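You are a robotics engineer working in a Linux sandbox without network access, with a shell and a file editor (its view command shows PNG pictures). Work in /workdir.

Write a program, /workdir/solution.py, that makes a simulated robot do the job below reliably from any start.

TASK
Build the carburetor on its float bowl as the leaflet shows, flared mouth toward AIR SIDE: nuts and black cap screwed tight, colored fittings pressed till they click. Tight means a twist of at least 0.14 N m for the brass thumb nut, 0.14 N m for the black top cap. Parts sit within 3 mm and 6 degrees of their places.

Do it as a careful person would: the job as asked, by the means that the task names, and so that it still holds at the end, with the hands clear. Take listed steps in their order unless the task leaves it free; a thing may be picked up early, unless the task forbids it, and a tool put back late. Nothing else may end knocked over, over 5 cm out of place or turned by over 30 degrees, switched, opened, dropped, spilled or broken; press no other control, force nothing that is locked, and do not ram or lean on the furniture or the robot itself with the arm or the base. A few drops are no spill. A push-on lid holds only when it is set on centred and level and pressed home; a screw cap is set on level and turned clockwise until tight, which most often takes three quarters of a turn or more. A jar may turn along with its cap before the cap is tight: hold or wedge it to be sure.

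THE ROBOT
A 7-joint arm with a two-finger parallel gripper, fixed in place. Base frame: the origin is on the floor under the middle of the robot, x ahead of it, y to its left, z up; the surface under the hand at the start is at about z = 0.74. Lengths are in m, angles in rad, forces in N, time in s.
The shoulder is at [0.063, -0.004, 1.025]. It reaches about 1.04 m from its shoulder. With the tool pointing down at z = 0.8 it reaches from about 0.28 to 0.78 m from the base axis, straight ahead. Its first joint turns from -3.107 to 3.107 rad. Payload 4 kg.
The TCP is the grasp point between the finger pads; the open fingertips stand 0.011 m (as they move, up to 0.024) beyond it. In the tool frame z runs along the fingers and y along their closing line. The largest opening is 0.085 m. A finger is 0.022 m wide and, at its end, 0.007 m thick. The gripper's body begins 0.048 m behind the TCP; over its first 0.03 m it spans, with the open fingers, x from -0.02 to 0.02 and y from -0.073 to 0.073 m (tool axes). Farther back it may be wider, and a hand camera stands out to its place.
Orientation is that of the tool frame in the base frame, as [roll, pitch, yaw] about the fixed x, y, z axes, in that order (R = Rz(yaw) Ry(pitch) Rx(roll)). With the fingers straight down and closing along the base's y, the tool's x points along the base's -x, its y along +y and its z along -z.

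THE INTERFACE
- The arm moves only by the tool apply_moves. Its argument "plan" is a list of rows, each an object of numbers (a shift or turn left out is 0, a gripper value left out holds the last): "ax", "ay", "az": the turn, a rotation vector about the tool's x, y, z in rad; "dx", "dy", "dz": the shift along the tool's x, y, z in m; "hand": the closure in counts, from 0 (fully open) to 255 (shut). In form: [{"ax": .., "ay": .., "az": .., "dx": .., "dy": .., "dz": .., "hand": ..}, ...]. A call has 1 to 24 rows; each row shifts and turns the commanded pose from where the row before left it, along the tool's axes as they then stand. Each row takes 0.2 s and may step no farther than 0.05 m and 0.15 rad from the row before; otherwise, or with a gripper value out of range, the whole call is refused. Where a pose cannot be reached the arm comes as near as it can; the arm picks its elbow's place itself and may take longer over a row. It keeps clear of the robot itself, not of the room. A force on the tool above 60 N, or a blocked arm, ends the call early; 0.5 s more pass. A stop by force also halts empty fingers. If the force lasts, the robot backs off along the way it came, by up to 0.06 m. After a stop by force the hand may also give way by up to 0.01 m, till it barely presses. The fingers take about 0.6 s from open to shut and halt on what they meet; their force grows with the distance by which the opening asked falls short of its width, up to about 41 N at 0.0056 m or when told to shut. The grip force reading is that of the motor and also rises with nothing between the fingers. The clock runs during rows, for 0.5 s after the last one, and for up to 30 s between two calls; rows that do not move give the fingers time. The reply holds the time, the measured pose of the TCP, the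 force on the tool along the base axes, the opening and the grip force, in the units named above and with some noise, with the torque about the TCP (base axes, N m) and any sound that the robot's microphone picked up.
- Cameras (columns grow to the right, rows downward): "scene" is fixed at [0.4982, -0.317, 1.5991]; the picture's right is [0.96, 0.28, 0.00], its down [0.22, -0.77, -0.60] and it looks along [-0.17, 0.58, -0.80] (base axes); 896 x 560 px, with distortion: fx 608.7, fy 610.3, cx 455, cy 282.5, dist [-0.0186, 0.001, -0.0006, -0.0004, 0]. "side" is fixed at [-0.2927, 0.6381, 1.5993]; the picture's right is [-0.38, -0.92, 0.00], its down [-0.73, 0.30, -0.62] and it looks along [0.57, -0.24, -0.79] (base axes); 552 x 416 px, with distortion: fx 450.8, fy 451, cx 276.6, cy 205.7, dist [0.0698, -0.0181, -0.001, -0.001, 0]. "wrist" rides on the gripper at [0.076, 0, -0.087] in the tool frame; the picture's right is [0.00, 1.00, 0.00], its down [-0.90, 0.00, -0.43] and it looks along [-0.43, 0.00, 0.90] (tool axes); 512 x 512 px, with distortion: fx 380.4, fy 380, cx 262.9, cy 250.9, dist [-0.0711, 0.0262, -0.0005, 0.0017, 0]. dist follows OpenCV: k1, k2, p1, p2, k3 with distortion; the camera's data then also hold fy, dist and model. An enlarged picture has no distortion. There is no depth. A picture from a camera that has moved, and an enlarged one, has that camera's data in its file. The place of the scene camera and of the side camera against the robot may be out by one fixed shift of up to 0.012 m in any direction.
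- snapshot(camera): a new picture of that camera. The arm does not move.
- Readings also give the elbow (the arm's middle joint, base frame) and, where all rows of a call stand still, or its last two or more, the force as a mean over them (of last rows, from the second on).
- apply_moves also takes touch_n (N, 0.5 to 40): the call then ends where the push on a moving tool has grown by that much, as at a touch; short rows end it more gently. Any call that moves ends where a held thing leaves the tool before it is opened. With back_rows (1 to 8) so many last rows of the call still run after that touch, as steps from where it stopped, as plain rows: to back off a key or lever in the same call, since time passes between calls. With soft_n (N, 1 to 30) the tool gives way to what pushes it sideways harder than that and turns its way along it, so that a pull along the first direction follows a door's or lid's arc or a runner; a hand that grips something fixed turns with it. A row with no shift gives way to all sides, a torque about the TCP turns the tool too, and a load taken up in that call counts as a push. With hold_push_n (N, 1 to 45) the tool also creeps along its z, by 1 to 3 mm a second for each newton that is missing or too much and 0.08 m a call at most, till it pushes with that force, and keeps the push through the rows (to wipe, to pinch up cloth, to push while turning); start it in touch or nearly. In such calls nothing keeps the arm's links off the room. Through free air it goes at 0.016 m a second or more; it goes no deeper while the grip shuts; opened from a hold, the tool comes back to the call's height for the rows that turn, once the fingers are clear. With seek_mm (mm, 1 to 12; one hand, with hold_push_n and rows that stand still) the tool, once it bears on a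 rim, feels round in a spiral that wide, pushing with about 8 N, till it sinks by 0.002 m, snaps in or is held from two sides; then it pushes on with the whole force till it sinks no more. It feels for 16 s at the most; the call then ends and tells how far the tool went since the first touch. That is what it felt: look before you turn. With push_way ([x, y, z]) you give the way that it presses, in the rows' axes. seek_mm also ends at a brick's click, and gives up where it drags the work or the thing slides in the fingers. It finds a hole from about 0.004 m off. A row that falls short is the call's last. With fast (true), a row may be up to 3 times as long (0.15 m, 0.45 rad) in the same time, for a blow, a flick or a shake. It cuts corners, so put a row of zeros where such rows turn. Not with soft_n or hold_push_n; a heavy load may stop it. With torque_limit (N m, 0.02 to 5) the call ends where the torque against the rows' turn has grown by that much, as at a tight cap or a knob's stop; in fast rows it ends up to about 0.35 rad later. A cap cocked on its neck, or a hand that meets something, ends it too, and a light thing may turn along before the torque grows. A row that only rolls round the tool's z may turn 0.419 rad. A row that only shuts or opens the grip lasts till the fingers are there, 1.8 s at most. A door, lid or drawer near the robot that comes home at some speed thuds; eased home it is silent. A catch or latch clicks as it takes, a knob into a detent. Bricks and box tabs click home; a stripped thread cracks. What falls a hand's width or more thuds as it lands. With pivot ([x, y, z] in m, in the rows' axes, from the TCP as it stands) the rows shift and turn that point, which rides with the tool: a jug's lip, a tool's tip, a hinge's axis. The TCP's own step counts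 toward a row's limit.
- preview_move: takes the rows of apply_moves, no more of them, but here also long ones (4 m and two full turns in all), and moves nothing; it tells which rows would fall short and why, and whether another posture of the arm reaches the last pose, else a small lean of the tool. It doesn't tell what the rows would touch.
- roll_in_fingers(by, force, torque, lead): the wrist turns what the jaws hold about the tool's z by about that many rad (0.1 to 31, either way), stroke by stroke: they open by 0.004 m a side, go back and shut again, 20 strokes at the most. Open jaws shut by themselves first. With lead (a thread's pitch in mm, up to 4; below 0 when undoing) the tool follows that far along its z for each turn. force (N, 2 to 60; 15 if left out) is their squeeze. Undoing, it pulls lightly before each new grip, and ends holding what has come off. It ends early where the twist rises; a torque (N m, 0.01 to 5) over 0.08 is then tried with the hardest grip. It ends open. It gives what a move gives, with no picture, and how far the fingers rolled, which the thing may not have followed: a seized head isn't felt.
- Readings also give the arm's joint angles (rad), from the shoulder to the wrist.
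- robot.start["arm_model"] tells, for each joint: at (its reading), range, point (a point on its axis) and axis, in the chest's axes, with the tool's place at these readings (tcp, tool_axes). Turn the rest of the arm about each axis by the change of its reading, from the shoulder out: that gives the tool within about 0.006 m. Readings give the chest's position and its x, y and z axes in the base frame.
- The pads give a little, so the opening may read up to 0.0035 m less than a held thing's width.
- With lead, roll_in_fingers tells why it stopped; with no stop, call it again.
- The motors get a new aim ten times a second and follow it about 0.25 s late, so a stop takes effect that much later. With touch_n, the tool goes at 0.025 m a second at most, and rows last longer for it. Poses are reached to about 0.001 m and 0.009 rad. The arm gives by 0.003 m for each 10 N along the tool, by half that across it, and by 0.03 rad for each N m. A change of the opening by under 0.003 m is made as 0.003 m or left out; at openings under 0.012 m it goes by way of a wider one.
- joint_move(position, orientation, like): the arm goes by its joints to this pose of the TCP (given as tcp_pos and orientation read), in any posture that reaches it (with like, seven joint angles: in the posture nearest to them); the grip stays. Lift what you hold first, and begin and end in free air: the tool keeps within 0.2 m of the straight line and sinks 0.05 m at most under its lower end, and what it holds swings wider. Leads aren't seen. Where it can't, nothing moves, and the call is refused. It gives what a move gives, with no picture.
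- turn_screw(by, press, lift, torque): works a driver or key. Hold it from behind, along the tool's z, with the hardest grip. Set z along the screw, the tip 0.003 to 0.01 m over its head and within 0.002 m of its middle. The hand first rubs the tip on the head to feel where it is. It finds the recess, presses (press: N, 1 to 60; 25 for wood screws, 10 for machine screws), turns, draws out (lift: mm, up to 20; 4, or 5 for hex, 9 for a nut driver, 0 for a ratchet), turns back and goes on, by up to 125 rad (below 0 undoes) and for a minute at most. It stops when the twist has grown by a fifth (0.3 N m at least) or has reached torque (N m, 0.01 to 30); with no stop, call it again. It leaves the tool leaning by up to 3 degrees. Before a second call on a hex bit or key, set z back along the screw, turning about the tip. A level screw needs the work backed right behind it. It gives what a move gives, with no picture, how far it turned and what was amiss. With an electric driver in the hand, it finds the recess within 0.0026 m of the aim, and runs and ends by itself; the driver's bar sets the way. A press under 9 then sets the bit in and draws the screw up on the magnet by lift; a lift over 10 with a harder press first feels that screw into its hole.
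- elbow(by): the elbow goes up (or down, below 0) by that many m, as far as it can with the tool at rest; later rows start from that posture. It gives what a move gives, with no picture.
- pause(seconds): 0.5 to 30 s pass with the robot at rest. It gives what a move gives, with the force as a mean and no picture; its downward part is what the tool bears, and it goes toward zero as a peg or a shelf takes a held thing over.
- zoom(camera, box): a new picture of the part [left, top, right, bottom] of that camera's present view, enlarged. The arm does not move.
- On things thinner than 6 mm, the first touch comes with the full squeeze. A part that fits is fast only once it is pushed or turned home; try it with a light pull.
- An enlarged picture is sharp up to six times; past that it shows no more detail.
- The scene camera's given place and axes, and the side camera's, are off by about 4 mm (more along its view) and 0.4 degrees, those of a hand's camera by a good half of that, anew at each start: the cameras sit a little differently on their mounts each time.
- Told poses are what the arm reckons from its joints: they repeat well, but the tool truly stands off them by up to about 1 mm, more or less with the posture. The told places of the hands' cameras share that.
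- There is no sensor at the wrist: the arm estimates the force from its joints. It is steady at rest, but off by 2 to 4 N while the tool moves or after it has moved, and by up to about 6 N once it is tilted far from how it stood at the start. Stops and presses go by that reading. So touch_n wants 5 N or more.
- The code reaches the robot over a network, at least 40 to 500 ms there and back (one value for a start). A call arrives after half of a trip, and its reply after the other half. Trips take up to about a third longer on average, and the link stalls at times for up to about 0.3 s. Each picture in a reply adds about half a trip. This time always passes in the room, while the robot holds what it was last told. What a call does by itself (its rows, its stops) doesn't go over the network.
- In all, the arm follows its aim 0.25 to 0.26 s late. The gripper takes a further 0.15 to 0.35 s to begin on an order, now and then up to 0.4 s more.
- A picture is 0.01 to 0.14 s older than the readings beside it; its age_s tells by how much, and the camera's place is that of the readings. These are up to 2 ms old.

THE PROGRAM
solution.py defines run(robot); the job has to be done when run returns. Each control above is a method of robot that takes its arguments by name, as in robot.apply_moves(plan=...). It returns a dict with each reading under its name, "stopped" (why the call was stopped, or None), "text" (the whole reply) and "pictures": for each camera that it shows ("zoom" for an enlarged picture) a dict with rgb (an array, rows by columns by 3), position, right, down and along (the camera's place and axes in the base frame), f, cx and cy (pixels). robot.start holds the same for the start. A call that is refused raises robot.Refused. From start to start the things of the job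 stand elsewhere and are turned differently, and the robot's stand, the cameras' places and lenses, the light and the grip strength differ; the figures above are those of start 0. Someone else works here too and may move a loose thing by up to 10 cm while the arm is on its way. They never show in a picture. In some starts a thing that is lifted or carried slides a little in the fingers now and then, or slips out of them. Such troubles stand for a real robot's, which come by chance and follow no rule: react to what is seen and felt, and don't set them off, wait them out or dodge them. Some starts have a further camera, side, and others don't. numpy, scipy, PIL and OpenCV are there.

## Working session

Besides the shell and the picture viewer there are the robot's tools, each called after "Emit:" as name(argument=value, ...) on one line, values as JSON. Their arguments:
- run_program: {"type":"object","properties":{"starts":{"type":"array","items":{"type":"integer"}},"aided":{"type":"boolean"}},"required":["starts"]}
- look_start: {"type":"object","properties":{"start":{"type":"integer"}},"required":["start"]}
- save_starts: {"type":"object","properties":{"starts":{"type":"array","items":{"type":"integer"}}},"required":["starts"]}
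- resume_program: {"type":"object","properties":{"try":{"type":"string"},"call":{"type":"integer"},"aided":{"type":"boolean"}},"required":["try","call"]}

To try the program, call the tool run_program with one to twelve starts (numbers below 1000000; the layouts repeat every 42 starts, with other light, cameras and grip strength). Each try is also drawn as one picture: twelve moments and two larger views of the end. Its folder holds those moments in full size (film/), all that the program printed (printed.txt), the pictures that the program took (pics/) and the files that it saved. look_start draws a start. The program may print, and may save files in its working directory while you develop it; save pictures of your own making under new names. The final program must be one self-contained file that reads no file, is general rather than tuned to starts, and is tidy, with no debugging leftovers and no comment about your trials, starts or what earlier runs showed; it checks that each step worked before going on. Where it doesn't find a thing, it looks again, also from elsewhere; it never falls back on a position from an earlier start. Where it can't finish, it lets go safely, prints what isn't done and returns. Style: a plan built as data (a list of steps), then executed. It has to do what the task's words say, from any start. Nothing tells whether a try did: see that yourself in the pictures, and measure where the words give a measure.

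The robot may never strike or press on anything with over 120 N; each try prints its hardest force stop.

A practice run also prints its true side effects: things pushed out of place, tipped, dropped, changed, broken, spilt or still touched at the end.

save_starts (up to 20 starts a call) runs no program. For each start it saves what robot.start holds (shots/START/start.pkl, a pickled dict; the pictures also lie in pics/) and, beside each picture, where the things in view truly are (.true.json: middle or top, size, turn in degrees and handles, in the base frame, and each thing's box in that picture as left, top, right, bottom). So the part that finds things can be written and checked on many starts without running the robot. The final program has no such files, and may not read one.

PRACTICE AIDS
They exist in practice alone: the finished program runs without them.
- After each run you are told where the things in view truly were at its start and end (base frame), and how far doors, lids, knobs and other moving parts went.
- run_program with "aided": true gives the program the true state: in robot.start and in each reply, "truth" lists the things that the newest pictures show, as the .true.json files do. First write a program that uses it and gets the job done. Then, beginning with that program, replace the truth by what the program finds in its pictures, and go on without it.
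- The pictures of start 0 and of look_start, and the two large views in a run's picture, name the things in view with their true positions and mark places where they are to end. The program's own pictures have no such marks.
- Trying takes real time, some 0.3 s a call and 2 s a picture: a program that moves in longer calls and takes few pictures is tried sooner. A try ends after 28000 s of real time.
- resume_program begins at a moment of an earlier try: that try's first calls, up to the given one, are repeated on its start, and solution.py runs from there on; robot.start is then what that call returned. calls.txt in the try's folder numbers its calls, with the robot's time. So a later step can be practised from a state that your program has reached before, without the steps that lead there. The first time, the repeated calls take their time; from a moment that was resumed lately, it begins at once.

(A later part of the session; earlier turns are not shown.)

```bash
cd /workdir && cp solution.py dev/final_v4.py && cp -r dev/src dev/src_v4 && sed -n 1,700p solution.py
```

```text
"""Builds the carburetor on its float bowl, step by step as the leaflet shows.

The parts are found by colour and outline in the hand camera's pictures and
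measured by fitting their edges. Each is gripped, stood upright if need be,
measured again in the fingers, and then set in, pressed or screwed home.
Shapes are given in mm; everything else is in m, rad and N.
"""
from contextlib import contextmanager, suppress
from copy import copy
from dataclasses import dataclass, replace
from functools import cache, cached_property, partial
from itertools import chain, islice, product

import cv2
import numpy as np
from scipy import ndimage
from scipy.spatial import ConvexHull, cKDTree
from scipy.spatial.transform import Rotation

MM, DEG = 1e-3, np.pi / 180
X, Y, Z = np.eye(3)


class Trouble(Exception):
    """Something did not go as it should."""


# ---------------------------------------------------------------- geometry

def norm(v):
    return np.linalg.norm(v, axis=-1)


def unit(v):
    return np.asarray(v, float) / (norm(v)[..., None] + 1e-12)


def wrap(angle):
    return (angle + np.pi) % (2 * np.pi) - np.pi


def between(u, v):
    return np.arccos(np.clip((unit(u) * unit(v)).sum(-1), -1, 1))


def spin(axis, angle):
    return Rotation.from_rotvec(np.asarray(angle, float)[..., None] * axis).as_matrix()


def pose(R=np.eye(3), p=(0, 0, 0)):
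    T = np.eye(4)
    T[:3, :3], T[:3, 3] = R, p
    return T


def shift(p):
    return pose(p=p)


def turned(axis, angle):
    return pose(spin(axis, angle))


def inv(T):
    return pose(T[:3, :3].T, -T[:3, :3].T @ T[:3, 3])


def put(T, points):
    return np.asarray(points) @ T[:3, :3].T + T[:3, 3]


def about(point, axis, angle):
    """The turn about an axis through a point."""
    return shift(point) @ turned(axis, angle) @ shift(-point)


def twist(x):
    """The pose of a shift x[:3] and a rotation vector x[3:]."""
    return pose(Rotation.from_rotvec(x[3:]).as_matrix(), x[:3])


def untwist(T):
    return np.r_[T[:3, 3], Rotation.from_matrix(T[:3, :3]).as_rotvec()]


def level(heading):
    return np.array([np.cos(heading), np.sin(heading), 0])


def heading_of(v):
    return np.arctan2(v[1], v[0])


def circle(axis, count):
    """Unit vectors all round an axis."""
    a = unit(np.cross(axis, X if abs(axis[0]) < 0.8 else Y))
    angles = (np.arange(count)[:, None] + 0.5) * 2 * np.pi / count
    return a * np.cos(angles) + np.cross(axis, a) * np.sin(angles)


def grid(*axes):
    return np.stack(np.meshgrid(*axes, indexing="ij"), -1).reshape(-1, len(axes))


class Shape:
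    """A thing as coloured cones, blocks and thin plates, with its sharp edges.

    bore: the radius and the height of an opening down its axis, through which one can look in.
    """

    def __init__(self, bore=None):
        self.cones, self.blocks, self.plates, self.spots, self.ways, self.bore = [], [], [], [], [], bore

    def ring(self, centre, radius, axis=Z):
        out = circle(axis, 12 + 2 * round(radius))
        self.spots.append((centre + radius * out) * MM)
        self.ways.append(np.cross(axis, out))
        return self

    def line(self, *corners):
        for a, b in zip(np.array(corners, float), np.array(corners[1:], float)):
            count = 2 + round(norm(b - a) / 5)
            self.spots.append((a + (b - a) * (np.arange(count)[:, None] + 1) / (count + 1)) * MM)
            self.ways.append(np.tile(unit(b - a), (count, 1)))
        return self

    def frame(self, x, y, z):
        return self.line((x, y, z), (-x, y, z), (-x, -y, z), (x, -y, z), (x, y, z))

    def cone(self, colour, a, b, ra, rb, outlined=True):
        self.cones.append((np.array(a) * MM, np.array(b) * MM, ra * MM, rb * MM, colour, outlined))
        return self

    def block(self, colour, a, b):
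        self.blocks.append((np.minimum(a, b) * MM, np.maximum(a, b) * MM, colour))
        return self

    def plate(self, colour, *corners):
        self.plates.append((np.array(corners) * MM, colour))
        return self

    def lathe(self, colour, *profile, at=(0, 0), outlined=True):
        """A turned piece from (radius, height) pairs, bottom first."""
        for (ra, za), (rb, zb) in zip(profile, profile[1:]):
            if zb > za:
                self.cone(colour, (*at, za), (*at, zb), ra, rb, outlined and zb - za > 2.5)
        return self

    def rings(self, *profile, at=(0, 0)):
        for radius, z in profile:
            self.ring((*at, z), radius)
        return self

    def edges(self, eye):
        """Points and directions of the edges and outlines as seen from eye."""
        spots, ways = list(self.spots), list(self.ways)
        for a, b, ra, rb, _, outlined in self.cones:
            length, axis = norm(b - a), unit(b - a)
            height = (eye - a) @ axis
            out = eye - a - height * axis
            cos = (ra + (rb - ra) * height / length) / (norm(out) + 1e-9)
            if not outlined or abs(cos) > 0.9:
                continue
            count = 3 + round(length / (2.5 * MM))
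            along = (np.arange(count)[:, None] + 1) / (count + 1)
            for side in (-1, 1):
                w = cos * unit(out) + side * np.sqrt(1 - cos ** 2) * np.cross(axis, unit(out))
                p, q = a + ra * w, b + rb * w
                spots.append(p + (q - p) * along)
                ways.append(np.tile(unit(q - p), (count, 1)))
        spots, ways = np.vstack(spots), np.vstack(ways)
        shown = ~self.hides(spots, eye)
        return spots[shown], ways[shown]

    def hides(self, points, eye, skin=0.15 * MM):
        """Which of the points this shape hides from eye."""
        ray, hit = eye - points, np.zeros(len(points), bool)
        with np.errstate(all="ignore"):
            for low, high, _ in self.blocks:
                t0, t1 = (low + skin - points) / ray, (high - skin - points) / ray
                hit |= np.maximum(np.minimum(t0, t1).max(1), 0) < np.minimum(np.maximum(t0, t1).min(1), 1)
            for corners, _ in self.plates:
                sides = np.roll(corners, -1, 0) - corners
                normal = np.cross(*sides[:2])
                t = (corners[0] - points) @ normal / (ray @ normal)
                inside = np.cross(sides, (points + t[:, None] * ray)[:, None] - corners) @ normal > 0
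                hit |= (t > 0.002) & (t < 1) & inside.all(1)
            for a, b, ra, rb, _, _ in self.cones:
                length, axis = norm(b - a), unit(b - a)
                height, rise = (points - a) @ axis, ray @ axis
                out, away = points - a - height[:, None] * axis, ray - rise[:, None] * axis
                t0, t1 = -height / rise, (length - height) / rise
                first, last = np.maximum(np.minimum(t0, t1), 0), np.minimum(np.maximum(t0, t1), 1)
                nearest = np.clip(-(out * away).sum(1) / (away * away).sum(1), first, last)
                for t in (first, last, nearest):
                    radius = ra + (rb - ra) * (height + t * rise) / length
                    hit |= (last - first > 1e-4) & (norm(out + t[:, None] * away) < radius - skin)
            if self.bore:
                radius, top = np.array(self.bore) * MM
                rim = points + ray * (top - points[:, 2:]) / ray[:, 2:]
                hit = np.where(norm(points[:, :2]) < radius, (points[:, 2] < top - skin) & (norm(rim[:, :2]) > radius + skin), hit)
        return hit

    @cached_property
    def solids(self):
        """The corners and the colour of each convex piece."""
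        pieces = [(grid(*zip(low, high)), colour) for low, high, colour in self.blocks] + self.plates
        for a, b, ra, rb, colour, _ in self.cones:
            out = circle(unit(b - a), 16)
            pieces.append((np.vstack([a + ra * out, b + rb * out]), colour))
        return pieces

    @cached_property
    def corners(self):
        return np.vstack([corners for corners, _ in self.solids])

    @cached_property
    def colours(self):
        return list(dict.fromkeys(colour for _, colour in self.solids))

    @cached_property
    def pieces(self):
        """For each piece that shows: its rows in corners, and the number of its colour."""
        ends = np.cumsum([len(corners) for corners, _ in self.solids])
        return [(slice(end - len(corners), end), 1 + self.colours.index(colour))
                for end, (corners, colour) in zip(ends, self.solids) if colour != "air"]

    @cached_property
    def middle(self):
        return (self.corners.min(0) + self.corners.max(0)) / 2

    @cached_property
    def top(self):
        return self.corners[:, 2].max()

    @cached_property
    def reach(self):
        return norm(self.corners - self.middle).max()

    @cached_property
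    def boxed(self):
        """The same as plain blocks: one round each piece, or one round the whole if it is small."""
        boxes = Shape()
        for corners in [corners for corners, _ in self.solids] if self.reach > 0.04 else [self.corners]:
            boxes.block(None, corners.min(0) / MM, corners.max(0) / MM)
        return boxes

    @cached_property
    def skin(self):
        """Points all over the surface."""
        gap, points = 4 * MM, []
        for low, high, _ in self.blocks:
            inside = grid(*(np.linspace(a, b, 2 + int((b - a) / gap)) for a, b in zip(low, high)))
            points.append(inside[((inside == low) | (inside == high)).any(1)])
        for corners, _ in self.plates:
            a, b, c, d = corners[[0, 1, 2, -1]]
            u, v = grid(*(np.linspace(0, 1, 2 + int(norm(side) / (1.5 * gap))) for side in (b - a, d - a))).T[..., None]
            points.append((a + u * (b - a)) * (1 - v) + (d + u * (c - d)) * v)
        for a, b, ra, rb, _, _ in self.cones:
            out = circle(unit(b - a), 8 + int(7 * max(ra, rb) / gap))
            points += [a + (b - a) * t + (ra + (rb - ra) * t) * out
                       for t in np.linspace(0, 1, 2 + int(norm(b - a) / gap))]
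            points += [end + r * t * out for end, r in ((a, ra), (b, rb)) for t in np.arange(0, 1, gap / r)]
        return np.vstack(points)


# ---------------------------------------------------------------- the parts

STUDS, PINS = (-64, 64), (-16, 16)
INLET_BOSS, CHOKE_BOSS, VENT_BOSS = (28, -20, 44), (0, 36, 60), (0, -38, 60)
RACK_HOLES, RACK_TOP, CRADLE_TOP = (-90, -30, 30, 90), 30, 14


def bowl_shape():
    s = Shape().block("wood", (-80, -45, 0), (80, 45, 18)).frame(80, 45, 18)
    s.line((-30, -45.1, 3.4), (30, -45.1, 3.4)).line((-30, -45.1, 3.4), (-30, -45.1, 18)).line((30, -45.1, 3.4), (30, -45.1, 18))
    for k, stud, pin in zip((-1, 1), STUDS, PINS):
        s.block("steel", (-34, k * 25.6, 18), (34, k * 27.4, 51.5)).block("steel", (k * 32.6, -27, 18), (k * 34.6, 27, 51.5))
        s.block("steel", (k * 34, -9.1, 45), (k * 72.5, 9.1, 51.2))
        s.line((k * 35, -9.1, 51.2), (k * 72.5, -9.1, 51.2), (k * 72.5, 9.1, 51.2), (k * 35, 9.1, 51.2))
        s.line((-30, k * 27.4, 51.5), (30, k * 27.4, 51.5)).line((-30, k * 25.6, 51.5), (30, k * 25.6, 51.5))
        s.line((k * 32.6, -23, 51.5), (k * 32.6, 23, 51.5))
        s.lathe("steel", (2.95, 52), (2.95, 72.5), (2, 74), at=(stud, 0)).ring((stud, 0, 74), 2)
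        s.lathe("steel", (1.5, 24), (1.5, 50), at=(pin, 0))
        for side in (-1, 1):
            s.line(*[np.array((k * 68, side * 34, 24)) + 5.6 * level((30 + 60 * n) * DEG) for n in range(7)])
    return s.block("steel", (-33, -26, 18), (33, 26, 23))


def rack_shape():
    s = Shape().block("teak", (-115, -15, 0), (115, 15, RACK_TOP)).frame(114.6, 14.6, RACK_TOP)
    for x in RACK_HOLES:
        s.ring((x, 0, RACK_TOP), 4.2)
    return s


def cradle_shape():
    s = Shape().block("teak", (-30, -40, 0), (30, 40, 4))
    for k in (-1, 1):
        s.block("teak", (k * 22, -40, 0), (k * 28, 40, CRADLE_TOP))
        s.line(*[(k * x, y, CRADLE_TOP) for x, y in ((22, 40), (28, 40), (28, -40), (22, -40), (22, 40))])
    return s


def stand_shape():
    s = Shape().plate("steel", (-210, -87, 2), (210, -87, 2), (210, 87, 2), (-210, 87, 2))
    for y in (-87, -83):
        s.plate("steel", (-210, y, 2), (210, y, 2), (210, y + 143, 270), (-210, y + 143, 270))
    for x in (-127, 127):
        s.plate("steel", (x, -82, 2), (x, 75, 2), (x, 14, 182))
    s.line((-210, -87, 2), (210, -87, 2)).line((-210, -80, 2), (-210, 87, 2), (210, 87, 2), (210, -80, 2))
    return s.line((-210, -87, 2), (-210, 56, 270), (210, 56, 270), (210, -87, 2))


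def float_shape():
    s = Shape().block("black", (-11.8, -20.7, 0.3), (11.8, 20.7, 23.8)).frame(11.8, 20.7, 23.7).frame(11.8, 20.7, 0.3)
    for x, y in product((-11.8, 11.8), (-20.7, 20.7)):
        s.line((x, y, 0.3), (x, y, 23.7))
    return s.rings((4.2, 0), (4.2, 24))


def gasket_shape():
    s = Shape()
    for k, stud in zip((-1, 1), STUDS):
        s.block("mint", (-35, k * 22, 0), (35, k * 28, 3)).block("mint", (k * 29, -28, 0), (k * 35, 28, 3))
        s.block("mint", (k * 34, -10, 0), (k * 75, 10, 3))
        for z in (0, 3):
            s.line(*[(k * x, k * y, z) for x, y in ((35, 28), (35, 10), (75, 10), (75, -10), (35, -10), (35, -28), (-35, -28))])
            s.ring((stud, 0, z), 3.7)
    return s.frame(29, 22, 0).frame(29, 22, 3)


def body_shape():
    s = Shape((17.86, 78)).block("steel", (-34.5, -27.4, 0), (34.5, 27.4, 4.8)).block("steel", (-74.5, -9.4, 0), (74.5, 9.4, 3.9))
    for k, stud in zip((-1, 1), STUDS):
        s.line(*[(k * x, k * y, 4.8) for x, y in ((34.5, 10), (34.5, 27.4), (-34.5, 27.4), (-34.5, 10))])
        s.line(*[(k * x, y, 3.9) for x, y in ((35, 9.4), (74.5, 9.4), (74.5, -9.4), (35, -9.4))]).ring((stud, 0, 3.9), 3.66)
    s.lathe("steel", (20.5, 4), (20.5, 68), (18.85, 68), (18.85, 78)).rings((20.5, 68), (18.85, 78), (17.86, 78))
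    for (x, y, z), radius, foot in ((INLET_BOSS, 6.75, 5), (CHOKE_BOSS, 7.65, 46), (VENT_BOSS, 7.65, 47)):
        s.lathe("steel", (radius, foot), (radius, z), at=(x, y)).rings((radius, z), (4.6, z), at=(x, y))
    s.cone("steel", (0, -50, 28), (0, -26, 28), 22, 18.5).cone("steel", (0, -26, 28), (0, 46, 28), 18.5, 18.5)
    return s.ring((0, -50, 28), 22, Y).ring((0, 46, 28), 18.5, Y)


def nut_shape():
    s = Shape().lathe("brass", (7.9, 0), (7.9, 9), (11, 9), (11, 30))
    return s.rings((7.8, 0.2), (11, 8.9), (10.9, 30))


def inlet_shape():
    s = Shape().lathe("steel", (2.6, 0), (3.6, 1), (3.6, 9), (7, 9), (7, 23), (3, 23), (3, 30), (4, 30), (2.8, 36))
    return s.rings((2.6, 0), (7, 9), (7, 22.5), (4, 30), (2.8, 36))


def choke_shape():
    s = Shape().lathe("brass", (2.6, 0), (3.6, 1), (3.6, 9), (6.8, 9), (6.8, 13)).lathe("blue", (8, 13), (8, 24.5), (6.7, 26))
    return s.rings((2.6, 0), (6.8, 9), (8, 13), (6.7, 26))


def vent_shape():
    s = Shape().lathe("brass", (2.6, 0), (3.6, 1), (3.6, 9), (7, 9), (7, 21), (8.5, 21), (8.5, 25))
    return s.rings((2.6, 0), (7, 9), (8.5, 21), (8.3, 25))


def slide_shape():
    s = Shape((12.9, 58)).lathe("mirror", (15.9, 0), (15.9, 57)).lathe("dusk", (15.9, 57), (15.9, 58))
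    return s.rings((2, 0), (15.9, 0), (15.9, 58), (12.9, 58), (12.9, 52.5), (3.5, 52.5))
< truncated lines 368-383 >
...s((23.7, 0.7), (23.6, 25), (3, 36))


def boot_shape():
    return Shape().lathe("red", (8, 0), (8, 16), (4.1, 26.5), (3.4, 27)).rings((8, 0), (4.1, 26.5))


@dataclass
class Grip:
    """Where the fingers can take a part (mm): its width, the stretch of its axis that has this width,
    how much of that the pads had best cover, the closing line (None: any), how far behind the
    fingertips the part had best lie, and where the place is beside its axis."""
    width: float
    zone: tuple
    bite: float
    across: np.ndarray = None
    depth: float = 4
    at: tuple = (0, 0)


@dataclass(eq=False)
class Kind:
    """A sort of thing. sides: how often it looks the same in a turn about its axis (0: round)."""
    name: str
    shape: Shape
    colour: str
    sides: int = 0
    tilts: tuple = ((0, 0),)
    grips: tuple = ()
    peg: float = 0
    reversible: bool = False
    squeeze: float = 8
    sure: float = 0.62

    @cached_property
    def rests(self):
        """Its poses at rest on a level top, with its middle over the origin."""
        rests = []
        for about_x, about_y in self.tilts:
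            T = turned(Y, about_y * DEG) @ turned(X, about_x * DEG)
            rests.append(shift(-np.r_[put(T, self.shape.middle)[:2], put(T, self.shape.corners)[:, 2].min()]) @ T)
        return rests


@dataclass(eq=False)
class Thing:
    kind: Kind
    pose: np.ndarray
    score: float = 0
    loose: bool = True

    @property
    def middle(self):
        return put(self.pose, self.kind.shape.middle)

    @property
    def corners(self):
        return put(self.pose, self.kind.shape.corners)

    def covers(self, point):
        return (abs(put(inv(self.pose), point)[:2]) < self.kind.shape.corners[:, :2].max(0)).all()


UPRIGHT, LYING, UPENDED = (0, 0), (0, 90), (0, 180)
BOWL = Kind("float bowl", bowl_shape(), "wood", 2)
RACK = Kind("rack", rack_shape(), "teak", 2)
CRADLE = Kind("cradle", cradle_shape(), "teak", 2)
STAND = Kind("leaflet stand", stand_shape(), "steel", 1)
FLOAT = Kind("float", float_shape(), "black", 2, (UPRIGHT, LYING, (90, 0)),
             (Grip(24, (0, 24), 8, X), Grip(42, (0, 24), 8, Y)), reversible=True)
GASKET = Kind("gasket", gasket_shape(), "mint", 2, (UPRIGHT,),
              tuple(Grip(width, (0, 3), 3, Y, 8, at)
                    for width, *at in ((56, 0, 0), (20, 55, 0), (20, -55, 0), (6, 0, 25), (6, 0, -25))),
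              reversible=True, squeeze=2, sure=0.45)
BODY = Kind("carburetor body", body_shape(), "steel", 1, (UPRIGHT,), (Grip(41, (46, 68), 15, X),), sure=0.45)
NUT = Kind("thumb nut", nut_shape(), "brass", 0, (UPRIGHT, LYING, UPENDED), (Grip(22, (9, 30), 12),))
INLET = Kind("white fuel inlet", inlet_shape(), "steel", 0, (LYING,), (Grip(14, (9, 23), 8),), 9)
CHOKE = Kind("blue choke plunger", choke_shape(), "blue", 0, ((0, 92), UPENDED), (Grip(16, (13, 25), 9),), 9)
VENT = Kind("yellow vent cap", vent_shape(), "brass", 0, ((0, 84), UPENDED), (Grip(17, (14, 25), 8),), 9)
SLIDE = Kind("throttle slide", slide_shape(), "dusk", 0, (UPRIGHT, LYING), (Grip(32, (0, 58), 15),), sure=0.45)
NEEDLE = Kind("jet needle", needle_shape(), "brass", 0, ((0, 86),), (Grip(10, (54.5, 66), 7),), 25, sure=0.45)
SPRING = Kind("slide spring", spring_shape(), "wire", 0, (UPRIGHT, LYING), (Grip(20, (0, 23), 8),), reversible=True)
CAP = Kind("black top cap", cap_shape(), "black", 0, (UPRIGHT, LYING), (Grip(48, (0, 25), 11),), squeeze=2.5)
BOOT = Kind("red cable boot", boot_shape(), "red", 0, (UPRIGHT, LYING), (Grip(16, (0, 16), 10),))


@dataclass
class Step:
    """One step of the leaflet. Lengths are in mm.

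    seat: the part's place on the thing that it goes onto. entry: how far over its seat it first meets that thing.
    stop: how far over its seat it comes to rest until it is pressed or screwed. drop: how far over its seat
    it may be let go. lean: how far the hand may lean (degrees). pitch: of its thread.
    """
    name: str
    way: str
    kind: Kind
    onto: Kind
    seat: tuple
    entry: float
    stop: float = 0
    drop: float = 0
    lean: float = 30
    pitch: float = 0


def in_boss(boss):
    return *boss[:2], boss[2] - 9


PLAN = [
    Step("first float on its pin", "square", FLOAT, BOWL, (PINS[0], 0, 24), entry=28, drop=20),
    Step("second float on its pin", "square", FLOAT, BOWL, (PINS[1], 0, 24), entry=28, drop=20),
    Step("gasket over the studs", "set", GASKET, BOWL, (0, 0, 52), entry=22, drop=10),
    Step("body over the studs", "set", BODY, BOWL, (0, 0, 55), entry=19),
    Step("first thumb nut", "screw", NUT, BOWL, (STUDS[0], 0, 59.5), entry=14.5, stop=6, lean=0, pitch=1),
    Step("second thumb nut", "screw", NUT, BOWL, (STUDS[1], 0, 59.5), entry=14.5, stop=6, lean=0, pitch=1),
    Step("white inlet in the side boss", "press", INLET, BODY, in_boss(INLET_BOSS), entry=9, stop=1, drop=4, lean=45),
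    Step("blue choke in the rear boss", "press", CHOKE, BODY, in_boss(CHOKE_BOSS), entry=9, stop=1, drop=4, lean=45),
    Step("yellow vent in the front boss", "press", VENT, BODY, in_boss(VENT_BOSS), entry=9, stop=1, drop=4, lean=45),
    Step("slide in the tower", "set", SLIDE, BODY, (0, 0, 12), entry=66, drop=35),
    Step("needle in the slide", "set", NEEDLE, BODY, (0, 0, 10), entry=60, drop=30),
    Step("spring in the slide", "set", SPRING, BODY, (0, 0, 64.5), entry=14, drop=8),
    Step("black cap on the tower", "screw", CAP, BODY, (0, 0, 68.7), entry=10, stop=6, lean=0, pitch=2),
    Step("red boot on the cap", "press", BOOT, CAP, (0, 0, 25.5), entry=11, stop=2, drop=4, lean=60),
]


# ----------------------------------------------------------------- the arm

WIDEST = 85 * MM


def fingertip(opening):
    """How far the fingertips stand beyond the TCP."""
    return np.interp(opening / MM, (0, 22, 45, 65, 85), (24, 24.2, 22, 17.7, 11)) * MM


@cache
def hand_shape(opening):
    """Blocks round the fingers, the gripper, its camera and the wrist."""
    half, tip = opening / 2 / MM, fingertip(opening) / MM
    hand = Shape()
    for side in (-1, 1):
        for wide, inner, outer, back, front in ((11, half, half + 7.5, tip - 38, tip),
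                                                (8, half, half + 13, tip - 40, tip - 7),
                                                (14, half, half + 28, tip - 54, tip - 39),
                                                (20, 0, max(63, half + 32), -104, tip - 66),
                                                (20, half, half + 32, tip - 66, tip - 54)):
            hand.block(None, (-wide, side * inner, back), (wide, side * outer, front))
    hand.block(None, (-53, -17, -125), (98, 17, -84))
    hand.block(None, (0, -48, -165), (77, 48, -138))
    for x, y in ((47, 24), (24, 47), (40, 40)):
        hand.block(None, (-x, -y, -360), (x, y, -100))
    return hand


@cache
def releasing_shape(width):
    """The room that the hand needs to hold a part of this width and to let it go."""
    hand = Shape()
    hand.blocks = hand_shape(width).blocks[:10] + hand_shape(width + 7 * MM).blocks
    return hand


def pointing(heading, lean=0.0):
    """The tool pointing down with its camera toward heading and its fingers leaning that way."""
    return spin(Z, heading) @ spin(Y, np.pi - lean) @ spin(Z, np.pi)


def straight(start, goal, step=0.045, turn=0.14):
    """Poses on the straight way from start to goal, without the start."""
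    move = untwist(inv(start) @ goal)
    count = 1 + int(max(norm(move[:3]) / step, norm(move[3:]) / turn))
    return [start @ twist(move * (k + 1) / count) for k in range(count)]


class Arm:
    """The robot, with the pose that it was last told (aim) and the pose that it reads (tool)."""

    def __init__(self, robot):
        self.robot = robot
        model = robot.start["arm_model"]
        chest = pose(np.array(robot.start["chest axes"]).T, robot.start["chest position"])
        joints, tcp = put(chest, model["point"]), put(chest, model["tcp"])
        self.shoulder = np.r_[joints[0, :2], joints[1, 2]]
        self.links = norm(np.diff([self.shoulder, joints[3], joints[5], tcp], axis=0))
        self.limits = np.array(model["range"])
        self.sounds = []
        self.read(robot.start)
        self.aim, self.opening = self.tool, WIDEST

    def read(self, reply):
        self.sounds += filter(None, [reply.get("heard")])
        self.tool = pose(Rotation.from_euler("xyz", reply["orientation"]).as_matrix(), reply["tcp_pos"])
        self.joints, self.width, self.pinch = np.array(reply["joint angles"]), reply["gripper_width"], reply["grasp_force"]
        self.force, self.torque = np.array(reply["ft_force"]), np.array(reply["torque"])
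        return reply["stopped"]

    def outward(self, point):
        return heading_of(point - self.shoulder)

    def forward(self, q):
        upper = spin(Z, q[0]) @ spin(Y, q[1])
        fore = upper @ spin(Z, -q[2]) @ spin(Y, q[3])
        tool = fore @ spin(Z, -q[4]) @ spin(Y, q[5]) @ spin(Z, np.pi - q[6])
        return pose(tool, self.shoulder + self.links @ [upper[:, 2], fore[:, 2], tool[:, 2]])

    def solve(self, poses):
        """Joint angles with the elbow up for each pose, and how awkward they are (inf: out of reach)."""
        poses = np.reshape(poses, (-1, 4, 4))
        upper, fore, hand = self.links
        wrist = poses[:, :3, 3] - hand * poses[:, :3, 2] - self.shoulder
        span, out = norm(wrist), unit(wrist)
        q1 = np.arctan2(out[:, 1], out[:, 0])
        q2 = np.arccos(out[:, 2]) - np.arccos(np.clip((upper ** 2 + span ** 2 - fore ** 2) / (2 * upper * span), -1, 1))
        q4 = np.arccos(np.clip((span ** 2 - upper ** 2 - fore ** 2) / (2 * upper * fore), -1, 1))
        rest = (spin(Z, q1) @ spin(Y, q2 + q4)).transpose(0, 2, 1) @ poses[:, :3, :3]
        q5 = -np.arctan2(rest[:, 1, 2], rest[:, 0, 2])
        q6 = np.arccos(np.clip(rest[:, 2, 2], -1, 1))
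        q7 = wrap(np.pi - np.arctan2(rest[:, 2, 1], -rest[:, 2, 0]))
        q = np.stack([q1, q2, 0 * q1, q4, q5, q6, q7], 1)
        room = np.minimum(q - self.limits[:, 0], self.limits[:, 1] - q)
        cost = 2 * (np.maximum(0.7 - room, 0) ** 2).sum(1) + 0.1 * q5 ** 2 + 0.02 * q7 ** 2
        cost[(room.min(1) < 0.1) | (q4 < 0.25) | (q6 < 0.25) | (abs(q5) > 1.7) | (norm(wrist[:, :2]) < 0.17)] = np.inf
        return q, cost

    def swing(self, way):
        """The tool's poses as the arm goes by its joints from where it is through these poses."""
        joints, poses = np.vstack([self.joints, self.solve(way)[0]]), []
        error = (self.aim - self.forward(self.joints))[:3, 3]
        for a, b in zip(joints, joints[1:]):
            shares = np.linspace(0, 1, 3 + int(abs(b - a) @ (40, 40, 20, 30, 15, 15, 7)))[1:]
            poses += [shift(error * (1 - t)) @ self.forward(a + (b - a) * t) for t in shares]
            error = np.zeros(3)
        return poses

    def reaches(self, poses):
        return np.isfinite(self.solve(poses)[1])

    def follow(self, path, **options):
        """Go through the poses; tells why the arm stopped, if it did."""
        for first in range(0, len(path), 24):
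            part = path[first:first + 24]
            rows = [dict(zip(("dx", "dy", "dz", "ax", "ay", "az"), map(float, untwist(inv(a) @ b))))
                    for a, b in zip([self.aim] + part, part)]
            stopped = self.read(self.robot.apply_moves(plan=rows, **options))
            self.aim = part[-1]
            if stopped:
                self.aim = self.tool
                return stopped
        return None

    def slide(self, goal, step=0.02, **options):
        return self.follow(straight(self.aim, goal, step), **options)

    def roll_back(self, goal):
        """Go to a pose near by that lies back round the tool's own axis."""
        angle = (heading_of((inv(goal) @ self.aim)[:3, 0]) + 0.1) % (2 * np.pi) - 0.1
        way = [goal @ turned(Z, turn) for turn in np.linspace(angle, 0, 2 + int(angle / 0.4))]
        return self.follow(straight(self.aim, way[0]) + way[1:])

    def go(self, goal):
        """Go by the joints; tells why the arm stopped, if it did."""
        angles, joints = Rotation.from_matrix(goal[:3, :3]).as_euler("xyz").tolist(), self.solve(goal)[0][0].tolist()
        try:
            stopped = self.read(self.robot.joint_move(position=goal[:3, 3].tolist(), orientation=angles, like=joints))
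        except self.robot.Refused:
            way = [self.aim] + self.swing([goal])[1:-1:2] + [goal]
            return self.follow([T for a, b in zip(way, way[1:]) for T in straight(a, b)])
        self.aim = self.tool if stopped else goal
        return stopped

    def jaws(self, opening):
        self.opening = float(np.clip(opening, 0, WIDEST))
        self.read(self.robot.apply_moves(plan=[{"hand": round(255 * (1 - self.opening / WIDEST))}]))


# ----------------------------------------------------------------- pictures

class View:
    """A picture without distortion, with its camera's pose and what the hand hides in it."""

    def __init__(self, picture):
        self.rgb, self.focal, self.centre = picture["rgb"], picture["f"], np.array([picture["cx"], picture["cy"]])
        if picture.get("dist") is not None:
            lens = np.array([[self.focal, 0, picture["cx"]], [0, picture["fy"], picture["cy"]], [0, 0, 1]])
            plain = lens.copy()
            plain[1, 1] = self.focal
            self.rgb = cv2.undistort(self.rgb, lens, np.array(picture["dist"], float), None, plain)
        axes = Rotation.from_matrix(np.array([picture["right"], picture["down"], picture["along"]]).T)
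        self.told = self.pose = pose(axes.as_matrix(), picture["position"])
        self.size = np.array(self.rgb.shape[1::-1])
        self.blind, self.tone = np.zeros(self.rgb.shape[:2], np.uint8), np.zeros(3)
        if picture.get("dist") is not None:
            self.blind[~self.rgb.any(2) & ~np.pad(np.ones(self.size[::-1] - 40, bool), 20)] = 1

    @cached_property
    def smooth(self):
        return cv2.GaussianBlur(self.rgb.astype(np.float32), (0, 0), 0.7)

    @cached_property
    def tint(self):
        """Redness, blueness and lightness of each pixel."""
        red, green, blue = np.log(self.smooth + 10).transpose(2, 0, 1)
        return np.dstack([red - green, blue - green, green])

    @cached_property
    def colours(self):
        """Which pixels can be of which colour, judged against the table's tone."""
        red, blue, light = (self.tint - self.tone).transpose(2, 0, 1)
        mint = (red - 0.3 * light < -0.3) & (blue < 0.1)
        table = (red < 0.1) & (blue < 0.2) & ~mint
        return {"table": table, "mint": mint, "blue": blue > 0.3, "red": (red > 0.95) & (blue > -0.75),
                "teak": (red < 1.05) & (red + 0.15 * np.minimum(blue, 0) > 0.46),
                "brass": (red - 0.1 * np.minimum(blue + 0.3, 0) > 0.15) & (red + 0.1 * blue < 0.48)
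                & (blue + 0.3 * (0.5 - light) < -0.05) & (light > -1.1),
                "wood": (red > 0.24) & (red < 0.5) & (blue < 0.08) & (light > -1.1),
```

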